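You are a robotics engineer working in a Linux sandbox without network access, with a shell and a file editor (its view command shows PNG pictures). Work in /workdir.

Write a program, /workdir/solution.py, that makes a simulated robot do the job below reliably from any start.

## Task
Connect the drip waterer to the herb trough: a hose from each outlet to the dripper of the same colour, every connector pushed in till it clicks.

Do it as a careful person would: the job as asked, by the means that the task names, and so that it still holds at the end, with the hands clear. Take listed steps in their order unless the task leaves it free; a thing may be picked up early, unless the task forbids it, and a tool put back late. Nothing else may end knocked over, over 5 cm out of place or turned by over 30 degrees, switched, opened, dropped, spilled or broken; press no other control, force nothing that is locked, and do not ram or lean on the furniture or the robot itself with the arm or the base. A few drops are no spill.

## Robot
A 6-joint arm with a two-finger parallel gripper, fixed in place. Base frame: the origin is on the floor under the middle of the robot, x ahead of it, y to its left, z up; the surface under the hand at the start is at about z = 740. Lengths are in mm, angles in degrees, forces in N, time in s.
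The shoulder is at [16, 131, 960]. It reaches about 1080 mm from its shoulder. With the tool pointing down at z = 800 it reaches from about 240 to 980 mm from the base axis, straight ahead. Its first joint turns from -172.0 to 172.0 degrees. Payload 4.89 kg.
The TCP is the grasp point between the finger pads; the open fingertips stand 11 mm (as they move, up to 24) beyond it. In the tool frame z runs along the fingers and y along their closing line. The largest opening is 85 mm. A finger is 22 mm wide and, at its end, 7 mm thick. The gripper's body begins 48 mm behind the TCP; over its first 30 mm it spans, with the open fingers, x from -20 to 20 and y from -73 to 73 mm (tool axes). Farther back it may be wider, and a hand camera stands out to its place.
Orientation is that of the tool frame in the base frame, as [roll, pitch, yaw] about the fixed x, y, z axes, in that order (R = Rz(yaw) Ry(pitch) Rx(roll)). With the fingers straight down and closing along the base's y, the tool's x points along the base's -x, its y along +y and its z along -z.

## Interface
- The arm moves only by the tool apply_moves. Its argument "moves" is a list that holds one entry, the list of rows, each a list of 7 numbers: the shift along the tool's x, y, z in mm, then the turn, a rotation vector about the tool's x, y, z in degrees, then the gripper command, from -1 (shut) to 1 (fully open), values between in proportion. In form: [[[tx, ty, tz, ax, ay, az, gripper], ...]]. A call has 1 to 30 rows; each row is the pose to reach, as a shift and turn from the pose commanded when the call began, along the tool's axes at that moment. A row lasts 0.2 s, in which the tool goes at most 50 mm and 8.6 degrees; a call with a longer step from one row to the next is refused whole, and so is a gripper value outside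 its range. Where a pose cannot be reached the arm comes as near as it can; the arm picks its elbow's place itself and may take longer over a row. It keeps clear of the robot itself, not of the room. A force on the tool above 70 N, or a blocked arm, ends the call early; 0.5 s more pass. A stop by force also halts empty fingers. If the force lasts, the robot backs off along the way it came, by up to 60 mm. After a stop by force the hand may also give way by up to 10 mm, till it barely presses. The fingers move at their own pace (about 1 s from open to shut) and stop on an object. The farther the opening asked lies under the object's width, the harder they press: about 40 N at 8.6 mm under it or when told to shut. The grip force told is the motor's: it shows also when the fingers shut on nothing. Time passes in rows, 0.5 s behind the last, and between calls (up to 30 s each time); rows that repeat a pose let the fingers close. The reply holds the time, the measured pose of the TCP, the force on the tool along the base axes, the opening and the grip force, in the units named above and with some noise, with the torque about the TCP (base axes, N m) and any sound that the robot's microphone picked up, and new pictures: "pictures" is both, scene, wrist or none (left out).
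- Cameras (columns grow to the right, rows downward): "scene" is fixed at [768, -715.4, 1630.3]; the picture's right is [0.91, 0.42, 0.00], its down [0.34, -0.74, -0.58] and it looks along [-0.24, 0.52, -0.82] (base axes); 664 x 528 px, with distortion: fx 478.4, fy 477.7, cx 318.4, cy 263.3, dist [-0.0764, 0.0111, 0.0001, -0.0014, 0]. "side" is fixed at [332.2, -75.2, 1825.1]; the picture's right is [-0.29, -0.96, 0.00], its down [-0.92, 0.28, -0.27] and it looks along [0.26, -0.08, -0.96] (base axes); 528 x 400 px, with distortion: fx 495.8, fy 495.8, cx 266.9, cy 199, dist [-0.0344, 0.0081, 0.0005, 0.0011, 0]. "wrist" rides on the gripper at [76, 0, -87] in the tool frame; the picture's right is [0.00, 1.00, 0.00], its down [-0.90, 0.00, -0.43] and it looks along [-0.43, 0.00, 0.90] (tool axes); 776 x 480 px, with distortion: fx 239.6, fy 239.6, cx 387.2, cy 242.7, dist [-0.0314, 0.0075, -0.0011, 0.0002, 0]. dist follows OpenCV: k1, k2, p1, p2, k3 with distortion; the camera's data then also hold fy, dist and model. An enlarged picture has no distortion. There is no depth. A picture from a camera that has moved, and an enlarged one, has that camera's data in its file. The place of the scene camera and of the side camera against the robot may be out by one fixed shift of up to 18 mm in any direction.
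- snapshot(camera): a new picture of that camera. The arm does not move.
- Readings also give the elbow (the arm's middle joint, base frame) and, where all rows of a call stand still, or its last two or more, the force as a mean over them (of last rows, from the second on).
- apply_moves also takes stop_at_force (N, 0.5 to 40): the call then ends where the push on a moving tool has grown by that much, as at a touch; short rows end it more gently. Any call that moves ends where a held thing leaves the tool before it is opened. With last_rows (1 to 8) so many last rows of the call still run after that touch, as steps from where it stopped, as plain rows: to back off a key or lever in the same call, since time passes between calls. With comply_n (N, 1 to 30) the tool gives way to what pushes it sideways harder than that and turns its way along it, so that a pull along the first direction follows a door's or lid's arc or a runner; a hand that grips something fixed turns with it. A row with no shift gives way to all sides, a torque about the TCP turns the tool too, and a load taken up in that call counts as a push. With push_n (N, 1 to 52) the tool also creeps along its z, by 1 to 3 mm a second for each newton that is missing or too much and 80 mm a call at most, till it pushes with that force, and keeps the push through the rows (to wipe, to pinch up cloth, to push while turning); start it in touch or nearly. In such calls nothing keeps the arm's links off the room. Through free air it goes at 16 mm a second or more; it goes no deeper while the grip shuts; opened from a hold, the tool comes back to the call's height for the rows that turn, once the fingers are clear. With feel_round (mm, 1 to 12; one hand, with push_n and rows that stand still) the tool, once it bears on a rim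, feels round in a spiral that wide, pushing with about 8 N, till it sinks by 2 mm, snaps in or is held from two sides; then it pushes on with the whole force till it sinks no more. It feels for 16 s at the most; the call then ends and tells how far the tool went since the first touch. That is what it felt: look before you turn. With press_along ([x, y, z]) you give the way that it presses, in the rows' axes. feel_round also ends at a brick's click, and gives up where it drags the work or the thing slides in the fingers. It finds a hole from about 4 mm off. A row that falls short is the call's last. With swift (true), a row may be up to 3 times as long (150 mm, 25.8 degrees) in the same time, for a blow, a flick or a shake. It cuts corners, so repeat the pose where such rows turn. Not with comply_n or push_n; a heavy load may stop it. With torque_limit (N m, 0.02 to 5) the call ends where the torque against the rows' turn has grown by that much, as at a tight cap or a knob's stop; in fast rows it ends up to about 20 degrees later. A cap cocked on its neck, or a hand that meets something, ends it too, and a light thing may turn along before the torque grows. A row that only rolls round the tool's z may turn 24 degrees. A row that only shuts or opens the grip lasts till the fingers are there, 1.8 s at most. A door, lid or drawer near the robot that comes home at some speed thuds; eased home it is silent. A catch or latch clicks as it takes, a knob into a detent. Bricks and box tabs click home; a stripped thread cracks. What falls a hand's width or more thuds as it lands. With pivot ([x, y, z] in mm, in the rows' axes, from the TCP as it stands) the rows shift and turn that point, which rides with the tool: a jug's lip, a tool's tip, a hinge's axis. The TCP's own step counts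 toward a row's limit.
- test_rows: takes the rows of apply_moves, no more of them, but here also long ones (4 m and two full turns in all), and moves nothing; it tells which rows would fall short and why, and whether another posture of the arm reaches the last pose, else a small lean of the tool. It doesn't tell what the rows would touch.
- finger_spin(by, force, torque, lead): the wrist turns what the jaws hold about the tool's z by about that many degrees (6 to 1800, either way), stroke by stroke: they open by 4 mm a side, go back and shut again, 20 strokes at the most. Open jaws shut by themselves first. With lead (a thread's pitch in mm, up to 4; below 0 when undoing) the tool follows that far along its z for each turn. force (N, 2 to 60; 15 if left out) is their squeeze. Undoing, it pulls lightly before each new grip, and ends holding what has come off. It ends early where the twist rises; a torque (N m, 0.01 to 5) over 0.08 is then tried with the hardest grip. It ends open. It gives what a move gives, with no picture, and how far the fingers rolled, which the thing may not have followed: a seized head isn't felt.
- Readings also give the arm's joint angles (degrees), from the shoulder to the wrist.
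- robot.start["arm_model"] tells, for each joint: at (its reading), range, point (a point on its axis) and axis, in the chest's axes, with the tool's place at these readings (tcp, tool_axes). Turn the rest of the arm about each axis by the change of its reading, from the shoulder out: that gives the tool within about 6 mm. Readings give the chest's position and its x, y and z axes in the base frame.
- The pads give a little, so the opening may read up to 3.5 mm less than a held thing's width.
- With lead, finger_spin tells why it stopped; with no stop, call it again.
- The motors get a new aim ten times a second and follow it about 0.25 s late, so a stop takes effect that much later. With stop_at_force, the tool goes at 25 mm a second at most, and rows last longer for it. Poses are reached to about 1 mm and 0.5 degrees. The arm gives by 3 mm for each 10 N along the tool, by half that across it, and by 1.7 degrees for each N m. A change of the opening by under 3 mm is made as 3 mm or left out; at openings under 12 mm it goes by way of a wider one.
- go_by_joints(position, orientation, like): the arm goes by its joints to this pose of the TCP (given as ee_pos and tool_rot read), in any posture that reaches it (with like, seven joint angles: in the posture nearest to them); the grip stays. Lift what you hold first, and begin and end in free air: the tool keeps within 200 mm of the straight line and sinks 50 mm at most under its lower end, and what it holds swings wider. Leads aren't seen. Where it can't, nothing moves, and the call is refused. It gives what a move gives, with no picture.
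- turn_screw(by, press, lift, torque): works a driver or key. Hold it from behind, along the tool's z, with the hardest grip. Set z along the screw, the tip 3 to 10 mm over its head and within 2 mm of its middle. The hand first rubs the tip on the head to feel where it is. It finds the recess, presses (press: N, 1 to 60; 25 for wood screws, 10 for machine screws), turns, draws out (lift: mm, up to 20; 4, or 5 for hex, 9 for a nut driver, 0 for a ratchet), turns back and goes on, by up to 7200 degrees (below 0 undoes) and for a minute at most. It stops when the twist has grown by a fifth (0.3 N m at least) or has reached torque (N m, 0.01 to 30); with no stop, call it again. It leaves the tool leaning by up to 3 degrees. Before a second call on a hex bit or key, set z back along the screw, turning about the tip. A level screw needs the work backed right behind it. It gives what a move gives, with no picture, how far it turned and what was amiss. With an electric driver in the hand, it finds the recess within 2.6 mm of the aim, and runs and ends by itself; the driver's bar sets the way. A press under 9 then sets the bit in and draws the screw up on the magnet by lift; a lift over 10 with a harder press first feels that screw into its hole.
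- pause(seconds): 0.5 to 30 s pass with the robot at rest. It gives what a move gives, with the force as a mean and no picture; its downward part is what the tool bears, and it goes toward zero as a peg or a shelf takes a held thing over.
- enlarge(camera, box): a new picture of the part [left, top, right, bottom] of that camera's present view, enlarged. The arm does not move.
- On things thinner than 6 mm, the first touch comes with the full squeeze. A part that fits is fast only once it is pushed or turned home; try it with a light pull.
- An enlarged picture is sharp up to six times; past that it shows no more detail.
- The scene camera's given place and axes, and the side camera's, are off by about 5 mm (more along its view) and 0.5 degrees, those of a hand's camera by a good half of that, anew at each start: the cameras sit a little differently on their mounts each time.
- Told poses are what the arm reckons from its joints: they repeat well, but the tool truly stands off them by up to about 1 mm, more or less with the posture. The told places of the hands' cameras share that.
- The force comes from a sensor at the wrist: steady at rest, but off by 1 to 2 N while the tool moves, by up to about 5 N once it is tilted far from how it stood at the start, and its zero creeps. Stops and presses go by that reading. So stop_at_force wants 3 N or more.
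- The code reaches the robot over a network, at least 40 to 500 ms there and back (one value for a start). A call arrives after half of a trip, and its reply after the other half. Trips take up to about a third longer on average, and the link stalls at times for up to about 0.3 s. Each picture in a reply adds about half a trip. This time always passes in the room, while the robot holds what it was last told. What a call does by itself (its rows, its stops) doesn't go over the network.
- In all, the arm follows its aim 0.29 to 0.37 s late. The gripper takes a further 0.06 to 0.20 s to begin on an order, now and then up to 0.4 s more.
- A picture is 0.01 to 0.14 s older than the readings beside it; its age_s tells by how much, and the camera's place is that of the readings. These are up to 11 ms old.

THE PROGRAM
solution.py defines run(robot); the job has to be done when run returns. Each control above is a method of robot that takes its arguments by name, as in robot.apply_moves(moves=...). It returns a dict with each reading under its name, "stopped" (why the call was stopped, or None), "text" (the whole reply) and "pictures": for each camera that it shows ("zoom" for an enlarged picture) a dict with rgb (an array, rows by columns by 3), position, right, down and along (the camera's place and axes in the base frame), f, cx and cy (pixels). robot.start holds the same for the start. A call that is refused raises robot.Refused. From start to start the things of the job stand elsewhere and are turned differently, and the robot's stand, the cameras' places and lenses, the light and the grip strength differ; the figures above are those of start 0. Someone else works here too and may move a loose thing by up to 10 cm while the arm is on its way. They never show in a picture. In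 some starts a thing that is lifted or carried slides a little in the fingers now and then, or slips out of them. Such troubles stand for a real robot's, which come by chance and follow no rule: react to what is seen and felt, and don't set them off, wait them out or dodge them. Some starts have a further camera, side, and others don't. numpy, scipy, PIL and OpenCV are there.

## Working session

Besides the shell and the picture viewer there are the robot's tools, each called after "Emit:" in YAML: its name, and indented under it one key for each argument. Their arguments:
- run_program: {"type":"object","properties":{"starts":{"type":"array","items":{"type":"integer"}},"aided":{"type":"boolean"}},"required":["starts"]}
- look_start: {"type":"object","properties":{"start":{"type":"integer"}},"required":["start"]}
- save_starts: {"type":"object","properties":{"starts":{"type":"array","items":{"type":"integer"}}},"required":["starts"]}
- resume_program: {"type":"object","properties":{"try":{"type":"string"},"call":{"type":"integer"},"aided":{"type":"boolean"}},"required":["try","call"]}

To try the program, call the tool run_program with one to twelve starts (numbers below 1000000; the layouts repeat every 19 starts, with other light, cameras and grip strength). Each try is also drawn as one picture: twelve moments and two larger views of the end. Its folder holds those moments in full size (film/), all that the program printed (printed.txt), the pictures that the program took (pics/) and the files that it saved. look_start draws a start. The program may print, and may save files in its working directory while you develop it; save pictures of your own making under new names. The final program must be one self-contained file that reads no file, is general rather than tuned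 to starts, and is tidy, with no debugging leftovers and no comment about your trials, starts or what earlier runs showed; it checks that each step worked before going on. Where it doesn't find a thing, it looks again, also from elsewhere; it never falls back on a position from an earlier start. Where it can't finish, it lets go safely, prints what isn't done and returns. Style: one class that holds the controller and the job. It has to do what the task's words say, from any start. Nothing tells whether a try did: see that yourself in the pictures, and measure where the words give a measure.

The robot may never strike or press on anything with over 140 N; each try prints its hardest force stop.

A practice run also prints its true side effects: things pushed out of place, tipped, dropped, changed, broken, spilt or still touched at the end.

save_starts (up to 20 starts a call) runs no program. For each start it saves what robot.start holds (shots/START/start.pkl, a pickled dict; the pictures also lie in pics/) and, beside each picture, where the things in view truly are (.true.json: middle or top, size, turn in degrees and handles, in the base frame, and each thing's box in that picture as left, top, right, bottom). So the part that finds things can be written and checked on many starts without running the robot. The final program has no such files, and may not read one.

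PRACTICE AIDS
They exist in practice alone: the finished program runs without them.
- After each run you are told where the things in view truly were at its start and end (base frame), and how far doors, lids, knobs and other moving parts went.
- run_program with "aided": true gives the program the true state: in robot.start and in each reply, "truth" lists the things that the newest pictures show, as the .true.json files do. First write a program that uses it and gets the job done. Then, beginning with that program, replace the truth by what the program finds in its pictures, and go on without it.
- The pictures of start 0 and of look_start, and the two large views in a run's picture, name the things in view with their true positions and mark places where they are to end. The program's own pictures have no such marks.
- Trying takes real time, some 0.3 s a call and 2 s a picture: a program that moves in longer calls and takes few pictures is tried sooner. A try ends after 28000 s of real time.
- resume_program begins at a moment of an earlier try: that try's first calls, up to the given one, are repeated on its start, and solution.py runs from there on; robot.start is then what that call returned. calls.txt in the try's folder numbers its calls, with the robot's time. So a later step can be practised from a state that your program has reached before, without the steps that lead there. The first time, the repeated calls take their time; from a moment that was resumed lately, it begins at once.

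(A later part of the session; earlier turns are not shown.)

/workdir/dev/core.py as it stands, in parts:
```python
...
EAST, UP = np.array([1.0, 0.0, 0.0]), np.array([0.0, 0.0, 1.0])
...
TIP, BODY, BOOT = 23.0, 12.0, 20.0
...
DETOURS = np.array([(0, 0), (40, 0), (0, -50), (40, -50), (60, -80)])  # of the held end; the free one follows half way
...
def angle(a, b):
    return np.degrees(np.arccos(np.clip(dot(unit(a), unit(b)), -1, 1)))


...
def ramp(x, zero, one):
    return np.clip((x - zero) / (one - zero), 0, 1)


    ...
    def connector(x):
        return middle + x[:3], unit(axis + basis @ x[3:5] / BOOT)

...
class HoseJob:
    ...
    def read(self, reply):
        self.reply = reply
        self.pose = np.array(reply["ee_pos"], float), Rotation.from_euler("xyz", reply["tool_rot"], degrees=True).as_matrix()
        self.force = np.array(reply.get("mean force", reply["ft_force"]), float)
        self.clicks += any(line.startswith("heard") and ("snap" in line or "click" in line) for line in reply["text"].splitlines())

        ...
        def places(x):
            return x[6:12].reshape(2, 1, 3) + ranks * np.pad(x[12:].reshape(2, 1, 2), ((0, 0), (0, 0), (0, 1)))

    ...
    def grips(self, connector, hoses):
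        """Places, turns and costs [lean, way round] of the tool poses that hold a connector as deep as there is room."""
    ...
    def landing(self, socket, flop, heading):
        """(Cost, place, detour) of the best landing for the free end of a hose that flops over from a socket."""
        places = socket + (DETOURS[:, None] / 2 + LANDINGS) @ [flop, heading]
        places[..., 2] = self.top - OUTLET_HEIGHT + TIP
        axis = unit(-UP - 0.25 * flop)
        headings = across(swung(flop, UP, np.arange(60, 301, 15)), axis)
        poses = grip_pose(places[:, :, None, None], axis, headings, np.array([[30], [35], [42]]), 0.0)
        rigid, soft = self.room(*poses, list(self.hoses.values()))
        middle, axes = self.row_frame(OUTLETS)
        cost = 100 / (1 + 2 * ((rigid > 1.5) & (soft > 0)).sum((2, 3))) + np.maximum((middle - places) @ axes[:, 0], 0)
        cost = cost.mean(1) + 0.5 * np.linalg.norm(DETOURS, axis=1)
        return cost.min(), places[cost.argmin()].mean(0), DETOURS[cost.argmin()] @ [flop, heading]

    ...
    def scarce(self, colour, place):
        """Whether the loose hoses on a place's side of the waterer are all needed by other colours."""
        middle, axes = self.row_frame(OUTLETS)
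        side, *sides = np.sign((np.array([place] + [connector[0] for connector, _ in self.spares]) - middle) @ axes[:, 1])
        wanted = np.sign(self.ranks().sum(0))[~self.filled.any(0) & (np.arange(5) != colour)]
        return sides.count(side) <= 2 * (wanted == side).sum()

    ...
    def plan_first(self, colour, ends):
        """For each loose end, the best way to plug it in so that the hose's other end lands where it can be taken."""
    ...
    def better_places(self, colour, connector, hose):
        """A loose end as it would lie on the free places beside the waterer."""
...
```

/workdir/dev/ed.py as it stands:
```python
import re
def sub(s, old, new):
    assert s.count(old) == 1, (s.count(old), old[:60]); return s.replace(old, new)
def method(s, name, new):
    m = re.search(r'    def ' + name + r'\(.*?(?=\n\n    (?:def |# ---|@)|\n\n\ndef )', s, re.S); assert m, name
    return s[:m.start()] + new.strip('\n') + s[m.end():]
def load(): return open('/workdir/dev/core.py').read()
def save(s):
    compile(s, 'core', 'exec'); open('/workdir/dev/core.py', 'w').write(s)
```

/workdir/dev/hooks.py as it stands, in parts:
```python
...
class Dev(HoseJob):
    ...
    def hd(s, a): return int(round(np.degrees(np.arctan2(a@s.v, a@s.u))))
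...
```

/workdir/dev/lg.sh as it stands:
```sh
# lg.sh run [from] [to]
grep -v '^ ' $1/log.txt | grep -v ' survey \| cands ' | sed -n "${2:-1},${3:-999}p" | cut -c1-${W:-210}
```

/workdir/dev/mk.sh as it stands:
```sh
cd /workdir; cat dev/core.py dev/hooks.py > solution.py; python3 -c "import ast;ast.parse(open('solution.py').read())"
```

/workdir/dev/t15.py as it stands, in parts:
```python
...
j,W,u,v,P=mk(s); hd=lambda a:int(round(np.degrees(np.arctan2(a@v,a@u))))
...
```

```bash
cd /workdir; for r in runs/012_* runs/013_*; do echo $r; W=150 sh dev/lg.sh $r | grep 'PLAN' | sed 's/^#[0-9]* t[0-9]* //; s/PLAN1 //; s/PLAN2 [a-z]* [OD] from/   >/; s/  */ /g' | paste -sd'|' | cut -c1-900; done
```

```text
runs/012_start19
[-321 -509 838] from [-239 -150 758] lean 35 h -105 flop 165 cost 51|PLAN2 [-360 -318 836] lean 40 g -27 h -90 cost 22|[-370 -560 838] from [-562 -485 757] lean 40 h -45 flop -135 cost 35|PLAN2 [-416 -376 836] lean 35 g 4 h -45 cost 12|[-444 -405 836] from [-623 -551 760] lean 45 h -45 flop -135 cost 36|PLAN2 [-273 -459 838] lean 35 g -19 h -75 cost 48|[-333 -290 836] from [-211 -122 758] lean 35 h -60 flop 30 cost 26|PLAN2 [-224 -408 838] lean 35 g -96 h -105 cost 13|[-175 -358 838] from [-156 -63 758] lean 35 h -60 flop 30 cost 35|[-175 -358 838] from [-146 -56 757] lean 35 h -60 flop 30 cost 58|PLAN2 [-389 -347 836] lean 35 g -137 h -45 cost 21
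runs/012_start21
[305 -59 837] from [118 257 758] lean 45 h -57 flop -147 cost 102|PLAN2 [144 52 836] lean 35 g 17 h -57 cost 16|[ 304 -129 837] from [ 114 -208 758] lean 70 h 3 flop -87 cost 57|PLAN2 [144 -28 836] lean 45 g 40 h -12 cost 32|[144 -68 836] from [118 337 758] lean 45 h 3 flop -87 cost 141|[144 -68 836] from [115 316 758] lean 45 h 3 flop -87 cost 138|[144 -68 836] from [119 209 758] lean 50 h 3 flop 93 cost 130|[144 -68 836] from [ 117 -300 763] lean 70 h 3 flop -87 cost 50|PLAN2 [305 11 837] lean 35 g 61 h -27 cost 62|[145 92 836] from [118 219 770] lean 45 h -12 flop 78 cost 63
runs/012_start22
[ -46 -299 838] from [ 11 64 758] lean 35 h -102 flop 168 cost 54|PLAN2 [ -99 -111 836] lean 35 g -20 h -87 cost 17|[ -90 -352 838] from [-287 -292 757] lean 35 h -42 flop -132 cost 29|[ -90 -353 838] from [-285 -295 759] lean 40 h -42 flop -132 cost 25|[ -90 -352 838] from [-280 -296 759] lean 40 h -42 flop -132 cost 24|PLAN2 [-150 -173 836] lean 35 g 31 h -42 cost 14|[-175 -203 836] from [-361 -370 758] lean 35 h -27 flop -117 cost 31|[-175 -203 836] from [-361 -369 758] lean 35 h -27 flop -117 cost 51
runs/012_start26
[ -9 -112 838] from [-194 206 758] lean 35 h -61 flop -151 cost 56|PLAN2 [-169 1 836] lean 30 g 23 h -76 cost 25|[ -11 -181 838] from [-201 -258 758] lean 35 h -1 flop -91 cost 28|PLAN2 [-170 -78 836] lean 35 g 59 h 74 cost 23|[-171 -119 836] from [-203 -389 758] lean 30 h -166 flop -76 cost 109|PLAN2 [ -8 -41 838] lean 35 g 141 h -46 cost 17|PLAN2 [-170 1 836] lean 45 g -136 h -76 cost 27|[-170 41 836] from [-193 246 758] lean 45 h -46 flop 44 cost 71|PLAN2 [ -7 29 838] lean 30 g 52 h 14 cost 87|PLAN2 [ -7 29 838] lean 30 g -173 h -1 cost inf|PLAN2 [ -7 29 838] lean 30 g -172 h -1 cost inf|PLAN2 [ -6 29 838] lean 30 g -172 h -1 cost inf
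runs/012_start28
[208 -21 838] from [ 27 299 758] lean 35 h -57 flop -147 cost 92|PLAN2 [ 50 93 836] lean 35 g -6 h -72 cost 11|[206 -91 838] from [ 15 -166 758] lean 50 h -12 flop -102 cost 38|[206 -91 838] from [ 13 -165 759] lean 40 h 3 flop -87 cost 33|[206 -91 838] from [ 11 -164 759] lean 35 h 3 flop -87 cost 29|[206 -91 838] from [ 58 -145 760] lean 45 h 3 flop -87 cost 28
runs/012_start32
[229 274 838] from [-130 357 757] lean 35 h -19 flop -109 cost 62|PLAN2 [ 38 234 836] lean 30 g 66 h -4 cost 24|[279 225 838] from [204 33 758] lean 65 h 41 flop -49 cost 56|PLAN2 [ 95 179 836] lean 45 g 88 h 26 cost 24|[124 151 836] from [269 -29 758] lean 75 h 41 flop -49 cost 57|[124 151 836] from [280 -38 758] lean 75 h 41 flop -49 cost 73|PLAN2 [178 322 838] lean 35 g -159 h -4 cost 23|[ 9 263 836] from [-158 385 759] lean 35 h 41 flop 131 cost 28|PLAN2 [128 371 838] lean 35 g 10 h -19 cost 26|[ 77 420 838] from [-216 440 758] lean 35 h 41 flop 131 cost 35|[ 77 420 838] from [-223 447 758] lean 35 h 41 flop 131 cost 55|PLAN2 [ 66 207 836] lean 35 g -10 h 56 cost 15
runs/013_start38
yellow O from [-29 205 758] lean 40 g 180 h -1 land [ 14 137] detour 30 cost 30| > [ 20 122 774] lean 35 g -88 h -61 cost 39|blue D from [ -28 -220 758] lean 35 g -180 h -16 land [ 153 -208] detour 0 cost 31| > [ 161 -209 774] lean 35 g 39 h -16 cost 13|purple O from [ -28 -310 758] lean 50 g -180 h -1 land [ 10 -148] detour 0 cost 39| > [ 28 -149 774] lean 35 g 25 h 59 cost 59|red O from [-29 285 758] lean 35 g 180 h -16 land [ 30 141] detour 0 cost 27| > [ 36 143 774] lean 35 g -36 h -46 cost 11|green D from [-29 365 758] lean 35 g 180 h -16 land [191 201] detour 0 cost 33|green D from [-27 370 758] lean 35 g 178 h -16 land [191 201] detour 0 cost 34| > [194 202 773] lean 35 g -92 h -1 cost 19
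runs/013_start40
yellow O from [-28 205 758] lean 45 g 180 h -11 land [ 30 133] detour 30 cost 39| > [ 35 118 774] lean 35 g -113 h -56 cost 36|blue D from [ -29 -220 758] lean 70 g -180 h 4 land [ 179 -237] detour 30 cost 54| > [ 123 -181 769] lean 50 g 58 h -26 cost 34|purple O from [ -26 -215 758] lean 75 g 170 h 4 land [ 16 -147] detour 0 cost 51| > [ 31 -147 766] lean 35 g 20 h 64 cost 61| > [ 32 -147 773] lean 35 g 20 h 64 cost 62|red O from [-28 287 758] lean 45 g 178 h -11 land [ 25 144] detour 0 cost 37| > [ 54 134 774] lean 35 g -55 h -41 cost 19|green D from [-28 365 758] lean 50 g 180 h -26 land [216 222] detour 30 cost 48
runs/013_start41
yellow O from [-28 205 758] lean 40 g 180 h -2 land [ 14 137] detour 30 cost 30| > [ 22 123 774] lean 35 g -91 h -62 cost 34|blue D from [ -28 -220 758] lean 35 g 180 h -2 land [ 170 -208] detour 0 cost 25| > [ 182 -206 773] lean 35 g 52 h -17 cost 13|purple O from [ -28 -310 758] lean 35 g 180 h 13 land [ 26 -143] detour 0 cost 29| > [ 37 -144 774] lean 35 g 50 h 58 cost 58| > [102 -93 760] lean 55 g 50 h -47 cost 92|red O from [-28 285 758] lean 35 g 180 h -2 land [ 14 147] detour 0 cost 26| > [ 24 148 774] lean 35 g -16 h -62 cost 15|green D from [-28 365 758] lean 35 g 180 h -17 land [192 202] detour 0 cost 38| > [198 201 773] lean 35 g -82 h -2 cost 18
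runs/013_start43
yellow O from [-29 205 759] lean 40 g 180 h 2 land [ 7 138] detour 30 cost 34| > [ 18 122 774] lean 35 g -93 h -58 cost 34|blue D from [ -29 -220 759] lean 60 g -180 h 2 land [ 176 -237] detour 30 cost 46| > [ 197 -210 774] lean 35 g 36 h -13 cost 14|purple O from [ -29 -310 758] lean 75 g -180 h 2 land [ 14 -147] detour 0 cost 55| > [ 37 -142 774] lean 35 g 32 h 62 cost 64|red O from [-29 285 759] lean 40 g 180 h -13 land [ 26 143] detour 0 cost 32| > [ 37 142 775] lean 35 g -37 h -43 cost 10|green D from [-29 365 758] lean 45 g -180 h -13 land [187 203] detour 0 cost 42| > [196 202 775] lean 35 g -76 h 2 cost 19
runs/013_start45
yellow O from [-28 245 759] lean 35 g 180 h 135 land [ 37 141] detour 46 cost 43| > [ 16 124 774] lean 40 g -101 h -60 cost 56|blue D from [ -28 -219 759] lean 35 g 180 h 0 land [ 172 -208] detour 0 cost 26| > [ 194 -202 774] lean 35 g 76 h 75 cost 24|purple O from [ -28 -310 758] lean 35 g 180 h 60 land [ 72 -149] detour 46 cost 58| > [ 50 -157 772] lean 30 g 112 h 60 cost 54|red O from [-28 285 759] lean 35 g 180 h -60 land [ 73 148] detour 46 cost 36
runs/013_start46
yellow O from [-29 205 758] lean 40 g -180 h -3 land [ 16 137] detour 30 cost 31| > [ 24 121 775] lean 35 g -93 h -63 cost 33|blue D from [ -27 -220 759] lean 50 g -180 h -18 land [ 151 -207] detour 0 cost 36| > [ 160 -211 773] lean 35 g 34 h -18 cost 13|purple O from [ -27 -310 759] lean 60 g 180 h -3 land [ 8 -148] detour 0 cost 41| > [ 33 -150 774] lean 35 g 16 h 57 cost 63| > [151 29 819] lean 45 g 55 h 27 cost 93| > [ 86 -72 765] lean 50 g 153 h -48 cost 59|red O from [-28 285 758] lean 35 g -180 h -18 land [ 33 136] detour 0 cost 29| > [ 42 135 774] lean 35 g -40 h -48 cost 11|green D from [-29 365 758] lean 40 g 180 h -18 land [193 201] detour 0 cost 42
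runs/013_start47
yellow O from [-29 204 758] lean 40 g 180 h -10 land [ 28 134] detour 30 cost 32| > [ 29 118 774] lean 35 g -103 h -55 cost 35|blue D from [ -28 -220 758] lean 45 g 180 h -25 land [ 143 -206] detour 0 cost 38| > [ 167 -213 774] lean 35 g 27 h -10 cost 16|purple O from [ -28 -310 758] lean 60 g 180 h 65 land [ 78 -143] detour 46 cost 67| > [ 69 -117 774] lean 35 g 89 h 65 cost 71|red O from [-29 285 758] lean 35 g 180 h -10 land [ 23 144] detour 0 cost 28| > [ 32 144 774] lean 35 g -39 h -55 cost 29|green D from [-29 365 757] lean 35 g 179 h -25 land [213 223] detour 30 cost 41|green D from [-27 373 758] lean 35 g 177 h -25 land [213 223] detour 30 cost 38| > [208 210 774] lean 35 g -63 h 5 cost 15
runs/013_start49
yellow O from [-29 205 758] lean 45 g 180 h 2 land [ 8 138] detour 30 cost 37| > [ 14 123 774] lean 35 g -98 h -58 cost 35|blue O from [ -29 -220 757] lean 55 g 180 h 2 land [ 15 -137] detour 30 cost 49| > [ 25 -119 774] lean 35 g 94 h 47 cost 29|purple O from [ -29 -311 757] lean 65 g 180 h 2 land [ 14 -147] detour 0 cost 52| > [ 32 -148 774] lean 30 g 29 h 62 cost 57| > [ -48 -139 763] lean 40 g 145 h 32 cost 25|red O from [-28 285 759] lean 45 g 180 h -13 land [ 26 143] detour 0 cost 35| > [ 42 140 774] lean 35 g -42 h -58 cost 21|green D from [-29 365 759] lean 50 g 180 h -13 land [187 203] detour 0 cost 47|green D from [-31 382 758] lean 70 g 174 h -13 land [187 203] detour 0 cost 62|green D from [-30 381 759] lean 55 g 174 h -13 land [187 203] detour 0 cost 78|green D from [-30 409 757] lean 50 g 177 h -73 land [ 61 134] detour 46 cost 84| > [ 87 109 774] lean 50 g -77 h 2 cost 26|
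runs/013_start53
yellow O from [-28 205 759] lean 40 g 180 h -12 land [ 31 133] detour 30 cost 31| > [ 39 114 776] lean 35 g -99 h -57 cost 49|blue D from [ -28 -221 759] lean 40 g 180 h -27 land [ 141 -205] detour 0 cost 34| > [ 151 -210 774] lean 35 g 21 h -12 cost 13|purple O from [ -24 -310 764] lean 55 g -179 h -12 land [ 26 -185] detour 46 cost 42| > [ 31 -163 776] lean 30 g 14 h 63 cost 59| > [-13 -86 850] lean 35 g -26 h 63 cost 18|red O from [-28 285 758] lean 35 g 180 h -12 land [ 26 140] detour 0 cost 29| > [ 36 139 775] lean 35 g -33 h -57 cost 22|green D from [-28 365 758] lean 35 g 180 h -12 land [186 203] detour 0 cost 38| > [193 201 775] lean 35 g -73 h 3 cost 18
runs/013_start55
yellow O from [-29 206 756] lean 40 g -180 h -12 land [ 31 133] detour 30 cost 37| > [ 37 116 773] lean 35 g -104 h -57 cost 39|blue D from [ -29 -220 757] lean 40 g -180 h -27 land [ 141 -205] detour 0 cost 39| > [ 167 -212 773] lean 35 g 34 h -27 cost 15|purple O from [ -29 -310 757] lean 80 g 180 h 63 land [ 77 -145] detour 46 cost 73| > [ 78 -115 771] lean 55 g 96 h 63 cost 84| > [ 56 -116 757] lean 35 g 89 h -57 cost 41| > [ 64 23 765] lean 40 g -130 h -27 cost 29| > [ 62 20 768] lean 35 g -116 h -27 cost 50
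```

```bash
cd /workdir; cat >> dev/t15.py <<'E'
if len(sys.argv)>3:
    for end in j.spares[-2:]:
        g=j.grips(end[0],list(j.hoses.values())+[end[1][6:]]); print('v%.0f'%((end[0][0]-W)@v),'by lean',g[2].min(1).round())
        mv=j.better_places(c,*end)
        for m,p in zip(mv,j.plan_first(c,mv)): print('   to',(m[0][0]-W)@np.c_[u,v],'OD'[p.row],'h',hd(p.seat[1][:,2]),'c%.0f'%p.cost, 'lean %.0f'%angle(p.grip[1][:,2],p.connector[1]),'scarce',j.scarce(c,m[0][0]))
    s_=j.grips((j.sockets[0,c]+BODY*UP,-UP),list(j.hoses.values())); H=np.array([hd(t[:,2]) for t in s_[1][0]]); o=np.argsort(H); o=o[(H[o]>-30)&(H[o]<100)]; print(H[o]); print(s_[2][:,o].round())
E
export OMP_NUM_THREADS=1; (python3 dev/t15.py 17 2 x > /tmp/a.txt &  python3 dev/t15.py 9 2 x > /tmp/b.txt; wait); tail -n 30 /tmp/a.txt; tail -n 25 /tmp/b.txt
```

```text
  plan v284 O h 93 c165 lean 35
  plan v244 O h 78 c185 lean 35
  plan v204 O h 93 c174 lean 40
  plan v-311 O h 63 c151 lean 80
  plan v-351 O h 93 c135 lean 60
v-311 by lean [inf inf inf inf inf 18. 17. 16. 17. 18. 20. 22.]
   to [ -25. -265.] O h 78 c158 lean 50 scarce False
   to [  50. -265.] O h 63 c160 lean 80 scarce False
   to [ -25. -215.] O h 63 c157 lean 80 scarce False
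   to [  50. -215.] O h 63 c176 lean 80 scarce False
   to [ -25. -165.] O h 48 cinf lean 30 scarce False
v-351 by lean [inf inf inf inf inf inf 19. 18. 17. 18. 20. 22.]
   to [ -25. -265.] O h 78 c158 lean 50 scarce False
   to [  50. -265.] O h 63 c161 lean 80 scarce False
   to [ -25. -215.] O h 63 c157 lean 80 scarce False
   to [  50. -215.] O h 63 c176 lean 80 scarce False
   to [ -25. -165.] O h 48 cinf lean 30 scarce False
[-27 -12   3  18  33  48  63  78  93]
[[inf inf inf inf inf inf inf  5.  5.]
 [inf inf inf inf inf inf inf  1.  3.]
 [inf inf inf inf inf inf inf  2.  5.]
 [inf inf inf inf inf inf inf  4.  5.]
 [inf inf inf inf inf inf inf  5.  7.]
 [inf inf inf inf inf inf inf  7.  8.]
 [inf inf inf inf inf inf inf  8. 10.]
 [inf inf inf inf inf inf inf 10. 13.]
 [inf inf inf inf inf inf inf 11. 16.]
 [inf inf inf inf inf inf inf 14. inf]
 [inf inf inf inf inf inf 21. inf inf]
 [inf inf inf inf inf inf inf inf inf]]
v-311 by lean [inf inf inf inf inf 18. 17. 16. 17. 18. 20. 22.]
   to [ -25. -265.] O h 65 c145 lean 50 scarce False
   to [  50. -265.] O h 65 c152 lean 75 scarce False
   to [ -25. -215.] O h -10 c95 lean 45 scarce False
   to [  50. -215.] O h 65 c157 lean 80 scarce False
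   to [ -25. -165.] O h 50 cinf lean 30 scarce False
v-351 by lean [inf inf inf inf inf inf 19. 18. 17. 18. 20. 22.]
   to [ -25. -265.] O h 65 c145 lean 50 scarce False
   to [  50. -265.] O h 65 c153 lean 75 scarce False
   to [ -25. -215.] O h -10 c95 lean 45 scarce False
   to [  50. -215.] O h 65 c157 lean 80 scarce False
   to [ -25. -165.] O h 50 cinf lean 30 scarce False
[-25 -10   5  20  35  50  65  80  95]
[[inf 12.  9.  6.  4.  2.  3.  5.  6.]
 [inf 10.  6. inf inf inf  1.  1.  4.]
 [inf 11. inf inf inf inf  6.  2.  5.]
 [inf 11. inf inf inf inf  8.  4.  6.]
 [inf inf inf inf inf inf  9.  5.  7.]
 [inf inf inf inf inf inf 11.  7.  8.]
 [inf inf inf inf inf inf 12.  8. 10.]
 [inf inf inf inf inf inf 14. 10. 13.]
 [inf inf inf inf inf inf 13. 12. 14.]
 [inf inf inf inf inf inf 14. 14. inf]
 [inf inf inf inf inf inf 15. inf inf]
 [inf inf inf inf inf inf inf inf inf]]
```

```bash
cd /workdir; cat > /tmp/e.py <<'E'
exec(open('/workdir/dev/ed.py').read()); s=load()
s=sub(s,'''        cost = cost.mean(1) + 0.5 * np.linalg.norm(DETOURS, axis=1)
''','''        passed = np.linalg.norm(np.linspace(socket, places.mean(1), 9)[4:, :, None, :2] - self.sockets[..., :2].reshape(-1, 2), axis=-1)
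        cost = cost.mean(1) + 0.5 * np.linalg.norm(DETOURS, axis=1) + 40 * ramp(passed.min((0, 2)), 32, 20)
''')
save(s)
E
python3 /tmp/e.py; export OMP_NUM_THREADS=1; (python3 dev/t9.py 2 8 9 7 > /tmp/a.txt &  python3 dev/t9.py 11 13 17 5 > /tmp/b.txt; wait); cat /tmp/a.txt /tmp/b.txt
```

```text
L 2 | y D v244 l50 h-56 d40 (101,-137) c72 > g37 h-41 c9| b D v-221 l75 h4 d0 (188,-205) c65 > g41 h-11 c23 LAY v-311>-25,-215| p O v-215 l75 h4 d0 (27,-145) c63 > g32 h-26 c54| r O v364 l50 h-11 d0 (35,141) c44 > g-40 h-41 c16| g D v284 l55 h-11 d0 (196,201) c47 > g-64 h4 c29* 53s
L 8 | y D v244 l35 h-63 d40 (94,-130) c64 > g42 h-33 c8| b D v-221 l50 h-3 d0 (180,-208) c37 > g38 h-3 c19| p O v-311 l60 h12 d0 (36,-140) c46 > g41 h-33 c55*| r O v364 l35 h-18 d0 (42,137) c38 > g-46 h-48 c18| g D v284 l65 h-3 d0 (187,205) c52 > g-90 h12 c26* 40s
L 9 | y D v244 l35 h-55 d40 (103,-138) c63 > g38 h-40 c9| b D v-221 l55 h-10 d0 (171,-210) c41* > g31 h-10 c18*| p O v-351 l60 h95 d0 (-68,-63) c125* > g-25 h-40 c22| r O v364 l35 h-10 d0 (34,142) c34 > g-39 h-40 c16| g D v284 l60 h-10 d0 (195,202) c46 > g-97 h5 c26* 55s
L 7 | y D v244 l35 h-60 d40 (97,-133) c64* > g55 h75 c15| b D v-221 l35 h0 d0 (183,-207) c28* > g109 h75 c16| p O v-311 l35 h60 d64 (74,-126) c111 > g68 h-30 c57| r O v364 l40 h-45 d40 (77,125) c66 > g-51 h-60 c19| g D v284 l35 h-15 d0 (200,198) c51 > g-124 h-75 c64 49s
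L11 | y D v244 l50 h-58 d0 (117,-125) c68 > g40 h-43 c11| b D v-221 l55 h2 d0 (186,-206) c46 > g43 h-13 c19*| p O v-311 l65 h2 d0 (25,-146) c50 > g31 h-28 c55| r O v364 l50 h-13 d0 (37,140) c46 > g-41 h-43 c16| g D v284 l65 h-13 d0 (198,200) c55 > g-66 h2 c30* 44s
L13 | y D v244 l35 h-64 d40 (93,-128) c67 > g40 h-34 c8| b D v-221 l65 h-4 d0 (178,-208) c59 > g37 h-4 c19| p O v-311 l75 h-4 d0 (17,-148) c61 > g24 h-34 c54| r O v364 l35 h-19 d0 (44,135) c36 > g-48 h-49 c19| g D v284 l35 h-4 d0 (189,205) c48 > g-102 h11 c22* 39s
L17 | y D v244 l35 h-57 d0 (118,-126) c62 > g41 h-42 c18| b D v-221 l40 h3 d0 (187,-205) c39* > g41 h-27 c23*| p O v-351 l60 h93 d0 (-68,-61) c135* > g-49 h-42 c38| r O v364 l35 h-12 d0 (36,141) c34 > g-40 h-42 c16| g D v284 l35 h-12 d0 (197,201) c44 > g-99 h-12 c30* 49s
L 5 | y D v244 l35 h-58 d0 (117,-125) c62 > g40 h-43 c11| b D v-221 l65 h2 d0 (186,-206) c48* > g44 h-13 c20*| p O v-311 l75 h2 d0 (25,-146) c60* > g31 h-28 c55| r O v364 l40 h-13 d0 (37,140) c41 > g-41 h-43 c16| g D v284 l60 h-13 d0 (198,200) c47 > g-100 h2 c28 37s
```

```bash
cd /workdir; cp dev/core.py dev/core_v5.py; sh dev/mk.sh; grep -c 'passed = ' solution.py
```

```text
1
```

Emit:
run_program:
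  starts: [57,59,64,65,66,68,70,74,62,60]
  aided: true

```text
start 57: the program ran to its end; ended at 1383 s after 689 calls; force stops 0; side effects: none; picture: runs/014_start57/film.png
truly, at the start (base frame, mm): drip hose middle [630.0, 144.0, 754.0]; hose connector middle [511.0, 161.0, 757.0], turned -88.0 degrees; hose connector middle [513.0, 121.0, 757.0], turned -88.0 degrees; drip hose middle [632.0, 64.0, 754.0]; hose connector middle [514.0, 81.0, 757.0], turned -88.0 degrees; hose connector middle [515.0, 41.0, 757.0], turned -88.0 degrees; drip hose middle [634.0, -16.0, 754.0]; hose connector middle [516.0, 1.0, 757.0], turned -88.0 degrees; hose connector middle [517.0, -39.0, 757.0], turned -88.0 degrees; drip hose middle [647.0, -481.0, 754.0]; hose connector middle [528.0, -464.0, 757.0], turned -88.0 degrees; hose connector middle [530.0, -504.0, 757.0], turned -88.0 degrees; drip hose middle [650.0, -571.0, 754.0]; hose connector middle [531.0, -554.0, 757.0], turned -88.0 degrees; hose connector middle [532.0, -594.0, 757.0], turned -88.0 degrees; drip waterer middle [552.0, -243.0, 792.0], turned -88.0 degrees
truly, at the end (base frame, mm): drip hose middle [631.0, -169.0, 957.0]; hose connector middle [711.0, -169.0, 847.0], turned -162.0 degrees; hose connector middle [550.0, -164.0, 845.0], turned -90.0 degrees; drip hose middle [641.0, -185.0, 944.0]; hose connector middle [552.0, -244.0, 845.0], turned -44.0 degrees; hose connector middle [709.0, -100.0, 847.0], turned -105.0 degrees; drip hose middle [634.0, -257.0, 945.0]; hose connector middle [715.0, -309.0, 847.0], turned -151.0 degrees; hose connector middle [552.0, -204.0, 845.0], turned -156.0 degrees; drip hose middle [636.0, -338.0, 949.0]; hose connector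 middle [716.0, -379.0, 847.0], turned -91.0 degrees; hose connector middle [554.0, -284.0, 845.0], turned -92.0 degrees; drip hose middle [621.0, -227.0, 917.0]; hose connector middle [554.0, -323.0, 845.0], turned -85.0 degrees; hose connector middle [713.0, -240.0, 847.0], turned -92.0 degrees; herb trough middle [737.0, -239.0, 822.0], turned -88.0 degrees
The purple hose has clicked in at both ends.
The blue hose has clicked in at both ends.
The green hose has clicked in at both ends.
The yellow hose has clicked in at both ends.
The red hose has clicked in at both ends.

start 59: the program ran to its end; ended at 1751 s after 801 calls; force stops 0; side effects: none; picture: runs/014_start59/film.png
truly, at the start (base frame, mm): drip hose middle [671.0, -464.0, 754.0]; hose connector middle [608.0, -362.0, 757.0], turned -139.0 degrees; hose connector middle [578.0, -388.0, 757.0], turned -139.0 degrees; drip hose middle [611.0, -517.0, 754.0]; hose connector middle [548.0, -415.0, 757.0], turned -139.0 degrees; hose connector middle [518.0, -441.0, 757.0], turned -139.0 degrees; drip hose middle [551.0, -570.0, 754.0]; hose connector middle [488.0, -468.0, 757.0], turned -139.0 degrees; hose connector middle [458.0, -494.0, 757.0], turned -139.0 degrees; drip hose middle [202.0, -877.0, 754.0]; hose connector middle [139.0, -775.0, 757.0], turned -139.0 degrees; hose connector middle [109.0, -801.0, 757.0], turned -139.0 degrees; drip hose middle [135.0, -936.0, 754.0]; hose connector middle [71.0, -834.0, 757.0], turned -139.0 degrees; hose connector middle [41.0, -861.0, 757.0], turned -139.0 degrees; drip waterer middle [324.0, -652.0, 792.0], turned -139.0 degrees
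truly, at the end (base frame, mm): drip hose middle [434.0, -665.0, 956.0]; hose connector middle [482.0, -726.0, 847.0], turned 160.0 degrees; hose connector middle [384.0, -599.0, 845.0], turned -151.0 degrees; drip hose middle [423.0, -696.0, 938.0]; hose connector middle [323.0, -652.0, 845.0], turned -122.0 degrees; hose connector middle [535.0, -680.0, 847.0], turned -149.0 degrees; drip hose middle [346.0, -735.0, 948.0]; hose connector middle [377.0, -818.0, 847.0], turned 162.0 degrees; hose connector middle [354.0, -627.0, 845.0], turned 167.0 degrees; drip hose middle [314.0, -773.0, 951.0]; hose connector middle [325.0, -864.0, 847.0], turned -137.0 degrees; hose connector middle [294.0, -679.0, 845.0], turned -171.0 degrees; drip hose middle [380.0, -692.0, 912.0]; hose connector middle [264.0, -705.0, 845.0], turned -147.0 degrees; hose connector middle [430.0, -773.0, 847.0], turned -154.0 degrees; drip waterer middle [324.0, -652.0, 792.0], turned -139.0 degrees
Purple hose: a loose end had to be laid in a better place; looking again.
The purple hose has clicked in at both ends.
The blue hose has clicked in at both ends.
The green hose has clicked in at both ends.
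The yellow hose has clicked in at both ends.
The red hose has clicked in at both ends.

start 64: the program ran to its end; ended at 1470 s after 740 calls; force stops 0; side effects: none; picture: runs/014_start64/film.png
truly, at the start (base frame, mm): drip hose middle [483.0, 441.0, 754.0]; hose connector middle [365.0, 460.0, 757.0], turned -90.0 degrees; hose connector middle [365.0, 420.0, 757.0], turned -90.0 degrees; drip hose middle [483.0, 361.0, 754.0]; hose connector middle [365.0, 380.0, 757.0], turned -90.0 degrees; hose connector middle [365.0, 340.0, 757.0], turned -90.0 degrees; drip hose middle [484.0, 281.0, 754.0]; hose connector middle [365.0, 300.0, 757.0], turned -90.0 degrees; hose connector middle [366.0, 260.0, 757.0], turned -90.0 degrees; drip hose middle [486.0, -184.0, 754.0]; hose connector middle [367.0, -165.0, 757.0], turned -90.0 degrees; hose connector middle [367.0, -205.0, 757.0], turned -90.0 degrees; drip hose middle [486.0, -274.0, 754.0]; hose connector middle [368.0, -255.0, 757.0], turned -90.0 degrees; hose connector middle [368.0, -295.0, 757.0], turned -90.0 degrees; herb trough middle [581.0, 56.0, 822.0], turned -90.0 degrees
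truly, at the end (base frame, mm): drip hose middle [479.0, 124.0, 957.0]; hose connector middle [557.0, 126.0, 847.0], turned -161.0 degrees; hose connector middle [397.0, 135.0, 845.0], turned -136.0 degrees; drip hose middle [486.0, 118.0, 948.0]; hose connector middle [397.0, 55.0, 846.0], turned -1.0 degrees; hose connector middle [557.0, 196.0, 847.0], turned -90.0 degrees; drip hose middle [477.0, 33.0, 954.0]; hose connector middle [557.0, -13.0, 847.0], turned -152.0 degrees; hose connector middle [397.0, 95.0, 845.0], turned 170.0 degrees; drip hose middle [500.0, 6.0, 876.0]; hose connector middle [557.0, -83.0, 847.0], turned -87.0 degrees; hose connector middle [397.0, 14.0, 845.0], turned -66.0 degrees; drip hose middle [513.0, 3.0, 869.0]; hose connector middle [398.0, -25.0, 845.0], turned -31.0 degrees; hose connector middle [557.0, 57.0, 847.0], turned -122.0 degrees; herb trough middle [581.0, 56.0, 822.0], turned -90.0 degrees
Green hose: a connector is no longer where it was seen; looking again.
The purple hose has clicked in at both ends, but was not seen all along.
The blue hose has clicked in at both ends.
The green hose has clicked in at both ends, but was not seen all along.
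The yellow hose has clicked in at both ends.
The red hose has clicked in at both ends.

start 65: the program ran to its end; ended at 1851 s after 808 calls; force stops 0; side effects: none; picture: runs/014_start65/film.png
truly, at the start (base frame, mm): drip hose middle [326.0, 668.0, 754.0]; hose connector middle [232.0, 594.0, 757.0], turned -42.0 degrees; hose connector middle [262.0, 567.0, 757.0], turned -42.0 degrees; drip hose middle [386.0, 615.0, 754.0]; hose connector middle [291.0, 541.0, 757.0], turned -42.0 degrees; hose connector middle [321.0, 514.0, 757.0], turned -42.0 degrees; drip hose middle [445.0, 561.0, 754.0]; hose connector middle [351.0, 487.0, 757.0], turned -42.0 degrees; hose connector middle [380.0, 460.0, 757.0], turned -42.0 degrees; drip hose middle [789.0, 248.0, 754.0]; hose connector middle [695.0, 174.0, 757.0], turned -42.0 degrees; hose connector middle [724.0, 147.0, 757.0], turned -42.0 degrees; drip hose middle [856.0, 188.0, 754.0]; hose connector middle [761.0, 114.0, 757.0], turned -42.0 degrees; hose connector middle [791.0, 87.0, 757.0], turned -42.0 degrees; drip waterer middle [552.0, 344.0, 792.0], turned -42.0 degrees
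truly, at the end (base frame, mm): drip hose middle [552.0, 457.0, 956.0]; hose connector middle [608.0, 510.0, 847.0], turned -106.0 degrees; hose connector middle [494.0, 398.0, 845.0], turned -48.0 degrees; drip hose middle [580.0, 449.0, 940.0]; hose connector middle [552.0, 344.0, 845.0], turned -29.0 degrees; hose connector middle [557.0, 557.0, 847.0], turned -58.0 degrees; drip hose middle [620.0, 404.0, 940.0]; hose connector middle [712.0, 416.0, 847.0], turned -93.0 degrees; hose connector middle [523.0, 372.0, 845.0], turned -122.0 degrees; drip hose middle [678.0, 341.0, 949.0]; hose connector middle [764.0, 369.0, 847.0], turned -48.0 degrees; hose connector middle [583.0, 318.0, 845.0], turned -46.0 degrees; drip hose middle [587.0, 406.0, 911.0]; hose connector middle [611.0, 291.0, 845.0], turned -40.0 degrees; hose connector middle [661.0, 463.0, 847.0], turned -68.0 degrees
Green hose: a loose end had to be laid in a better place; looking again.
Green hose: a loose end had to be laid in a better place; looking again.
The purple hose has clicked in at both ends.
The blue hose has clicked in at both ends.
The green hose has clicked in at both ends.
The yellow hose has clicked in at both ends.
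The red hose has clicked in at both ends.

start 66: the program ran to its end; ended at 1828 s after 863 calls; force stops 0; side effects: none; picture: runs/014_start66/film.png
truly, at the start (base frame, mm): drip hose middle [642.0, -373.0, 754.0]; hose connector middle [581.0, -270.0, 757.0], turned -140.0 degrees; hose connector middle [551.0, -295.0, 757.0], turned -140.0 degrees; drip hose middle [581.0, -424.0, 754.0]; hose connector middle [520.0, -321.0, 757.0], turned -140.0 degrees; hose connector middle [490.0, -347.0, 757.0], turned -140.0 degrees; drip hose middle [520.0, -476.0, 754.0]; hose connector middle [459.0, -373.0, 757.0], turned -140.0 degrees; hose connector middle [429.0, -399.0, 757.0], turned -140.0 degrees; drip hose middle [165.0, -776.0, 754.0]; hose connector middle [104.0, -673.0, 757.0], turned -140.0 degrees; hose connector middle [74.0, -699.0, 757.0], turned -140.0 degrees; drip hose middle [96.0, -834.0, 754.0]; hose connector middle [35.0, -731.0, 757.0], turned -140.0 degrees; hose connector middle [5.0, -757.0, 757.0], turned -140.0 degrees; drip waterer middle [291.0, -554.0, 792.0], turned -140.0 degrees
truly, at the end (base frame, mm): drip hose middle [403.0, -567.0, 957.0]; hose connector middle [448.0, -631.0, 847.0], turned 151.0 degrees; hose connector middle [352.0, -502.0, 844.0], turned -151.0 degrees; drip hose middle [395.0, -581.0, 946.0]; hose connector middle [291.0, -554.0, 845.0], turned -94.0 degrees; hose connector middle [502.0, -586.0, 847.0], turned -150.0 degrees; drip hose middle [319.0, -633.0, 951.0]; hose connector middle [342.0, -721.0, 847.0], turned 162.0 degrees; hose connector middle [322.0, -529.0, 845.0], turned 173.0 degrees; drip hose middle [285.0, -672.0, 950.0]; hose connector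 middle [288.0, -766.0, 847.0], turned -136.0 degrees; hose connector middle [261.0, -580.0, 845.0], turned 176.0 degrees; drip hose middle [343.0, -596.0, 917.0]; hose connector middle [230.0, -605.0, 845.0], turned -148.0 degrees; hose connector middle [395.0, -677.0, 847.0], turned -160.0 degrees; drip waterer middle [291.0, -554.0, 792.0], turned -140.0 degrees
Purple hose: a loose end had to be laid in a better place; looking again.
Purple hose: a loose end had to be laid in a better place; looking again.
The purple hose has clicked in at both ends.
The blue hose has clicked in at both ends.
The green hose has clicked in at both ends.
The yellow hose has clicked in at both ends.
The red hose has clicked in at both ends.

start 68: the program ran to its end; ended at 1435 s after 689 calls; force stops 0; side effects: none; picture: runs/014_start68/film.png
truly, at the start (base frame, mm): drip hose middle [806.0, 242.0, 754.0]; hose connector middle [688.0, 266.0, 757.0], turned -92.0 degrees; hose connector middle [687.0, 226.0, 757.0], turned -92.0 degrees; drip hose middle [803.0, 162.0, 754.0]; hose connector middle [685.0, 186.0, 757.0], turned -92.0 degrees; hose connector middle [684.0, 146.0, 757.0], turned -92.0 degrees; drip hose middle [800.0, 82.0, 754.0]; hose connector middle [683.0, 106.0, 757.0], turned -92.0 degrees; hose connector middle [681.0, 66.0, 757.0], turned -92.0 degrees; drip hose middle [783.0, -383.0, 754.0]; hose connector middle [666.0, -358.0, 757.0], turned -92.0 degrees; hose connector middle [664.0, -398.0, 757.0], turned -92.0 degrees; drip hose middle [780.0, -472.0, 754.0]; hose connector middle [663.0, -448.0, 757.0], turned -92.0 degrees; hose connector middle [661.0, -488.0, 757.0], turned -92.0 degrees; drip waterer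 middle [703.0, -139.0, 792.0], turned -92.0 degrees
truly, at the end (base frame, mm): drip hose middle [788.0, -79.0, 956.0]; hose connector middle [867.0, -75.0, 846.0], turned 167.0 degrees; hose connector middle [707.0, -60.0, 845.0], turned -107.0 degrees; drip hose middle [809.0, -100.0, 934.0]; hose connector middle [703.0, -140.0, 845.0], turned -74.0 degrees; hose connector middle [869.0, -5.0, 847.0], turned -106.0 degrees; drip hose middle [798.0, -117.0, 923.0]; hose connector middle [862.0, -215.0, 847.0], turned -152.0 degrees; hose connector middle [705.0, -100.0, 845.0], turned 178.0 degrees; drip hose middle [793.0, -184.0, 917.0]; hose connector middle [859.0, -284.0, 847.0], turned -90.0 degrees; hose connector middle [702.0, -180.0, 845.0], turned -128.0 degrees; drip hose middle [816.0, -144.0, 908.0]; hose connector middle [701.0, -219.0, 845.0], turned -87.0 degrees; hose connector middle [864.0, -146.0, 847.0], turned -103.0 degrees; drip waterer middle [704.0, -140.0, 792.0], turned -92.0 degrees
The purple hose has clicked in at both ends.
The blue hose has clicked in at both ends.
The green hose has clicked in at both ends.
The yellow hose has clicked in at both ends.
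The red hose has clicked in at both ends.

start 70: the program ran to its end; ended at 1637 s after 683 calls; force stops 0; side effects: none; picture: runs/014_start70/film.png
truly, at the start (base frame, mm): drip hose middle [745.0, 153.0, 754.0]; hose connector middle [626.0, 164.0, 757.0], turned -86.0 degrees; hose connector middle [629.0, 124.0, 757.0], turned -86.0 degrees; drip hose middle [751.0, 74.0, 754.0]; hose connector middle [632.0, 84.0, 757.0], turned -86.0 degrees; hose connector middle [635.0, 44.0, 757.0], turned -86.0 degrees; drip hose middle [757.0, -6.0, 754.0]; hose connector middle [638.0, 5.0, 757.0], turned -86.0 degrees; hose connector middle [641.0, -35.0, 757.0], turned -86.0 degrees; drip hose middle [794.0, -470.0, 754.0]; hose connector middle [674.0, -459.0, 757.0], turned -86.0 degrees; hose connector middle [677.0, -499.0, 757.0], turned -86.0 degrees; drip hose middle [801.0, -560.0, 754.0]; hose connector middle [681.0, -549.0, 757.0], turned -86.0 degrees; hose connector middle [684.0, -589.0, 757.0], turned -86.0 degrees; drip waterer middle [687.0, -237.0, 792.0], turned -86.0 degrees
truly, at the end (base frame, mm): drip hose middle [763.0, -160.0, 956.0]; hose connector middle [841.0, -155.0, 847.0], turned -153.0 degrees; hose connector middle [681.0, -158.0, 844.0], turned -92.0 degrees; drip hose middle [783.0, -187.0, 936.0]; hose connector middle [686.0, -237.0, 845.0], turned -76.0 degrees; hose connector middle [835.0, -86.0, 847.0], turned -91.0 degrees; drip hose middle [757.0, -287.0, 933.0]; hose connector middle [852.0, -294.0, 847.0], turned -152.0 degrees; hose connector middle [684.0, -199.0, 845.0], turned -122.0 degrees; drip hose middle [775.0, -328.0, 950.0]; hose connector middle [857.0, -364.0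, 847.0], turned -93.0 degrees; hose connector middle [690.0, -278.0, 845.0], turned -95.0 degrees; drip hose middle [753.0, -216.0, 910.0]; hose connector middle [693.0, -317.0, 845.0], turned -87.0 degrees; hose connector middle [847.0, -225.0, 847.0], turned -94.0 degrees; drip waterer middle [687.0, -238.0, 792.0], turned -86.0 degrees
The purple hose has clicked in at both ends.
The blue hose has clicked in at both ends.
The green hose has clicked in at both ends.
The yellow hose has clicked in at both ends.
The red hose has clicked in at both ends.

start 74: the program ran to its end; ended at 1534 s after 807 calls; force stops 0; side effects: none; picture: runs/014_start74/film.png
truly, at the start (base frame, mm): drip hose middle [564.0, -363.0, 754.0]; hose connector middle [501.0, -261.0, 757.0], turned -138.0 degrees; hose connector middle [471.0, -288.0, 757.0], turned -138.0 degrees; drip hose middle [505.0, -416.0, 754.0]; hose connector middle [441.0, -315.0, 757.0], turned -138.0 degrees; hose connector middle [411.0, -341.0, 757.0], turned -138.0 degrees; drip hose middle [445.0, -469.0, 754.0]; hose connector middle [381.0, -368.0, 757.0], turned -138.0 degrees; hose connector middle [351.0, -395.0, 757.0], turned -138.0 degrees; drip hose middle [98.0, -779.0, 754.0]; hose connector middle [34.0, -677.0, 757.0], turned -138.0 degrees; hose connector middle [4.0, -704.0, 757.0], turned -138.0 degrees; drip hose middle [31.0, -839.0, 754.0]; hose connector middle [-33.0, -737.0, 757.0], turned -138.0 degrees; hose connector middle [-63.0, -764.0, 757.0], turned -138.0 degrees; drip waterer middle [218.0, -553.0, 792.0], turned -138.0 degrees
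truly, at the end (base frame, mm): drip hose middle [310.0, -583.0, 952.0]; hose connector middle [378.0, -627.0, 847.0], turned 143.0 degrees; hose connector middle [277.0, -501.0, 845.0], turned -152.0 degrees; drip hose middle [321.0, -570.0, 947.0]; hose connector middle [218.0, -554.0, 845.0], turned -107.0 degrees; hose connector middle [429.0, -581.0, 847.0], turned -149.0 degrees; drip hose middle [269.0, -625.0, 941.0]; hose connector middle [273.0, -720.0, 847.0], turned 164.0 degrees; hose connector middle [248.0, -528.0, 845.0], turned 124.0 degrees; drip hose middle [208.0, -675.0, 952.0]; hose connector middle [221.0, -766.0, 847.0], turned -152.0 degrees; hose connector middle [188.0, -581.0, 845.0], turned 179.0 degrees; drip hose middle [280.0, -595.0, 916.0]; hose connector middle [159.0, -607.0, 845.0], turned -59.0 degrees; hose connector middle [325.0, -674.0, 847.0], turned -164.0 degrees; herb trough middle [341.0, -692.0, 822.0], turned -138.0 degrees
Purple hose: the fingers met something beside a hose; looking again.
The purple hose has clicked in at both ends.
The blue hose has clicked in at both ends.
The green hose has clicked in at both ends.
The yellow hose has clicked in at both ends.
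The red hose has clicked in at both ends.

start 62: the program ran to its end; ended at 1701 s after 830 calls; force stops 0; side effects: none; picture: runs/014_start62/film.png
truly, at the start (base frame, mm): drip hose middle [668.0, -405.0, 754.0]; hose connector middle [602.0, -305.0, 757.0], turned -137.0 degrees; hose connector middle [573.0, -332.0, 757.0], turned -137.0 degrees; drip hose middle [609.0, -460.0, 754.0]; hose connector middle [543.0, -359.0, 757.0], turned -137.0 degrees; hose connector middle [514.0, -386.0, 757.0], turned -137.0 degrees; drip hose middle [550.0, -514.0, 754.0]; hose connector middle [485.0, -414.0, 757.0], turned -137.0 degrees; hose connector middle [455.0, -441.0, 757.0], turned -137.0 degrees; drip hose middle [209.0, -829.0, 754.0]; hose connector middle [143.0, -729.0, 757.0], turned -137.0 degrees; hose connector middle [114.0, -756.0, 757.0], turned -137.0 degrees; drip hose middle [143.0, -891.0, 754.0]; hose connector middle [77.0, -790.0, 757.0], turned -137.0 degrees; hose connector middle [48.0, -817.0, 757.0], turned -137.0 degrees
truly, at the end (base frame, mm): drip hose middle [427.0, -621.0, 956.0]; hose connector middle [485.0, -672.0, 847.0], turned 160.0 degrees; hose connector middle [384.0, -548.0, 845.0], turned -151.0 degrees; drip hose middle [428.0, -616.0, 947.0]; hose connector middle [325.0, -602.0, 845.0], turned -90.0 degrees; hose connector middle [536.0, -625.0, 847.0], turned -150.0 degrees; drip hose middle [372.0, -671.0, 944.0]; hose connector middle [383.0, -767.0, 847.0], turned 161.0 degrees; hose connector middle [354.0, -576.0, 845.0], turned 119.0 degrees; drip hose middle [317.0, -723.0, 950.0]; hose connector middle [331.0, -814.0, 847.0], turned -137.0 degrees; hose connector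 middle [296.0, -630.0, 845.0], turned -148.0 degrees; drip hose middle [383.0, -642.0, 918.0]; hose connector middle [267.0, -656.0, 845.0], turned -133.0 degrees; hose connector middle [434.0, -720.0, 847.0], turned -159.0 degrees; drip waterer middle [325.0, -602.0, 792.0], turned -137.0 degrees
Blue hose: a loose end had to be laid in a better place; looking again.
Blue hose: a loose end had to be laid in a better place; looking again.
The purple hose has clicked in at both ends.
The blue hose has clicked in at both ends.
The green hose has clicked in at both ends.
The yellow hose has clicked in at both ends.
The red hose has clicked in at both ends.

start 60: the program ran to its end; ended at 1561 s after 748 calls; force stops 0; side effects: none; picture: runs/014_start60/film.png
truly, at the start (base frame, mm): drip hose middle [800.0, -109.0, 754.0]; hose connector middle [727.0, -14.0, 757.0], turned -133.0 degrees; hose connector middle [700.0, -43.0, 757.0], turned -133.0 degrees; drip hose middle [745.0, -167.0, 754.0]; hose connector middle [673.0, -72.0, 757.0], turned -133.0 degrees; hose connector middle [645.0, -101.0, 757.0], turned -133.0 degrees; drip hose middle [690.0, -226.0, 754.0]; hose connector middle [618.0, -130.0, 757.0], turned -133.0 degrees; hose connector middle [590.0, -159.0, 757.0], turned -133.0 degrees; drip hose middle [372.0, -564.0, 754.0]; hose connector middle [299.0, -469.0, 757.0], turned -133.0 degrees; hose connector middle [272.0, -498.0, 757.0], turned -133.0 degrees; drip hose middle [310.0, -630.0, 754.0]; hose connector middle [238.0, -535.0, 757.0], turned -133.0 degrees; hose connector middle [210.0, -564.0, 757.0], turned -133.0 degrees
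truly, at the end (base frame, mm): drip hose middle [582.0, -331.0, 953.0]; hose connector middle [637.0, -388.0, 847.0], turned 142.0 degrees; hose connector middle [527.0, -271.0, 845.0], turned -136.0 degrees; drip hose middle [579.0, -347.0, 945.0]; hose connector middle [472.0, -330.0, 845.0], turned -117.0 degrees; hose connector middle [684.0, -337.0, 847.0], turned -149.0 degrees; drip hose middle [532.0, -397.0, 941.0]; hose connector middle [541.0, -490.0, 847.0], turned 166.0 degrees; hose connector middle [499.0, -301.0, 845.0], turned 131.0 degrees; drip hose middle [466.0, -454.0, 950.0]; hose connector middle [493.0, -541.0, 847.0], turned -137.0 degrees; hose connector middle [445.0, -359.0, 845.0], turned -150.0 degrees; drip hose middle [536.0, -367.0, 912.0]; hose connector middle [417.0, -387.0, 845.0], turned -129.0 degrees; hose connector middle [589.0, -439.0, 847.0], turned -142.0 degrees; herb trough middle [606.0, -456.0, 822.0], turned -133.0 degrees
Green hose: a loose end had to be laid in a better place; looking again.
The red hose has clicked in at both ends.
The yellow hose has clicked in at both ends.
The green hose has clicked in at both ends, but was not seen all along.
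The blue hose has clicked in at both ends.
The purple hose has clicked in at both ends, but was not seen all along.
```

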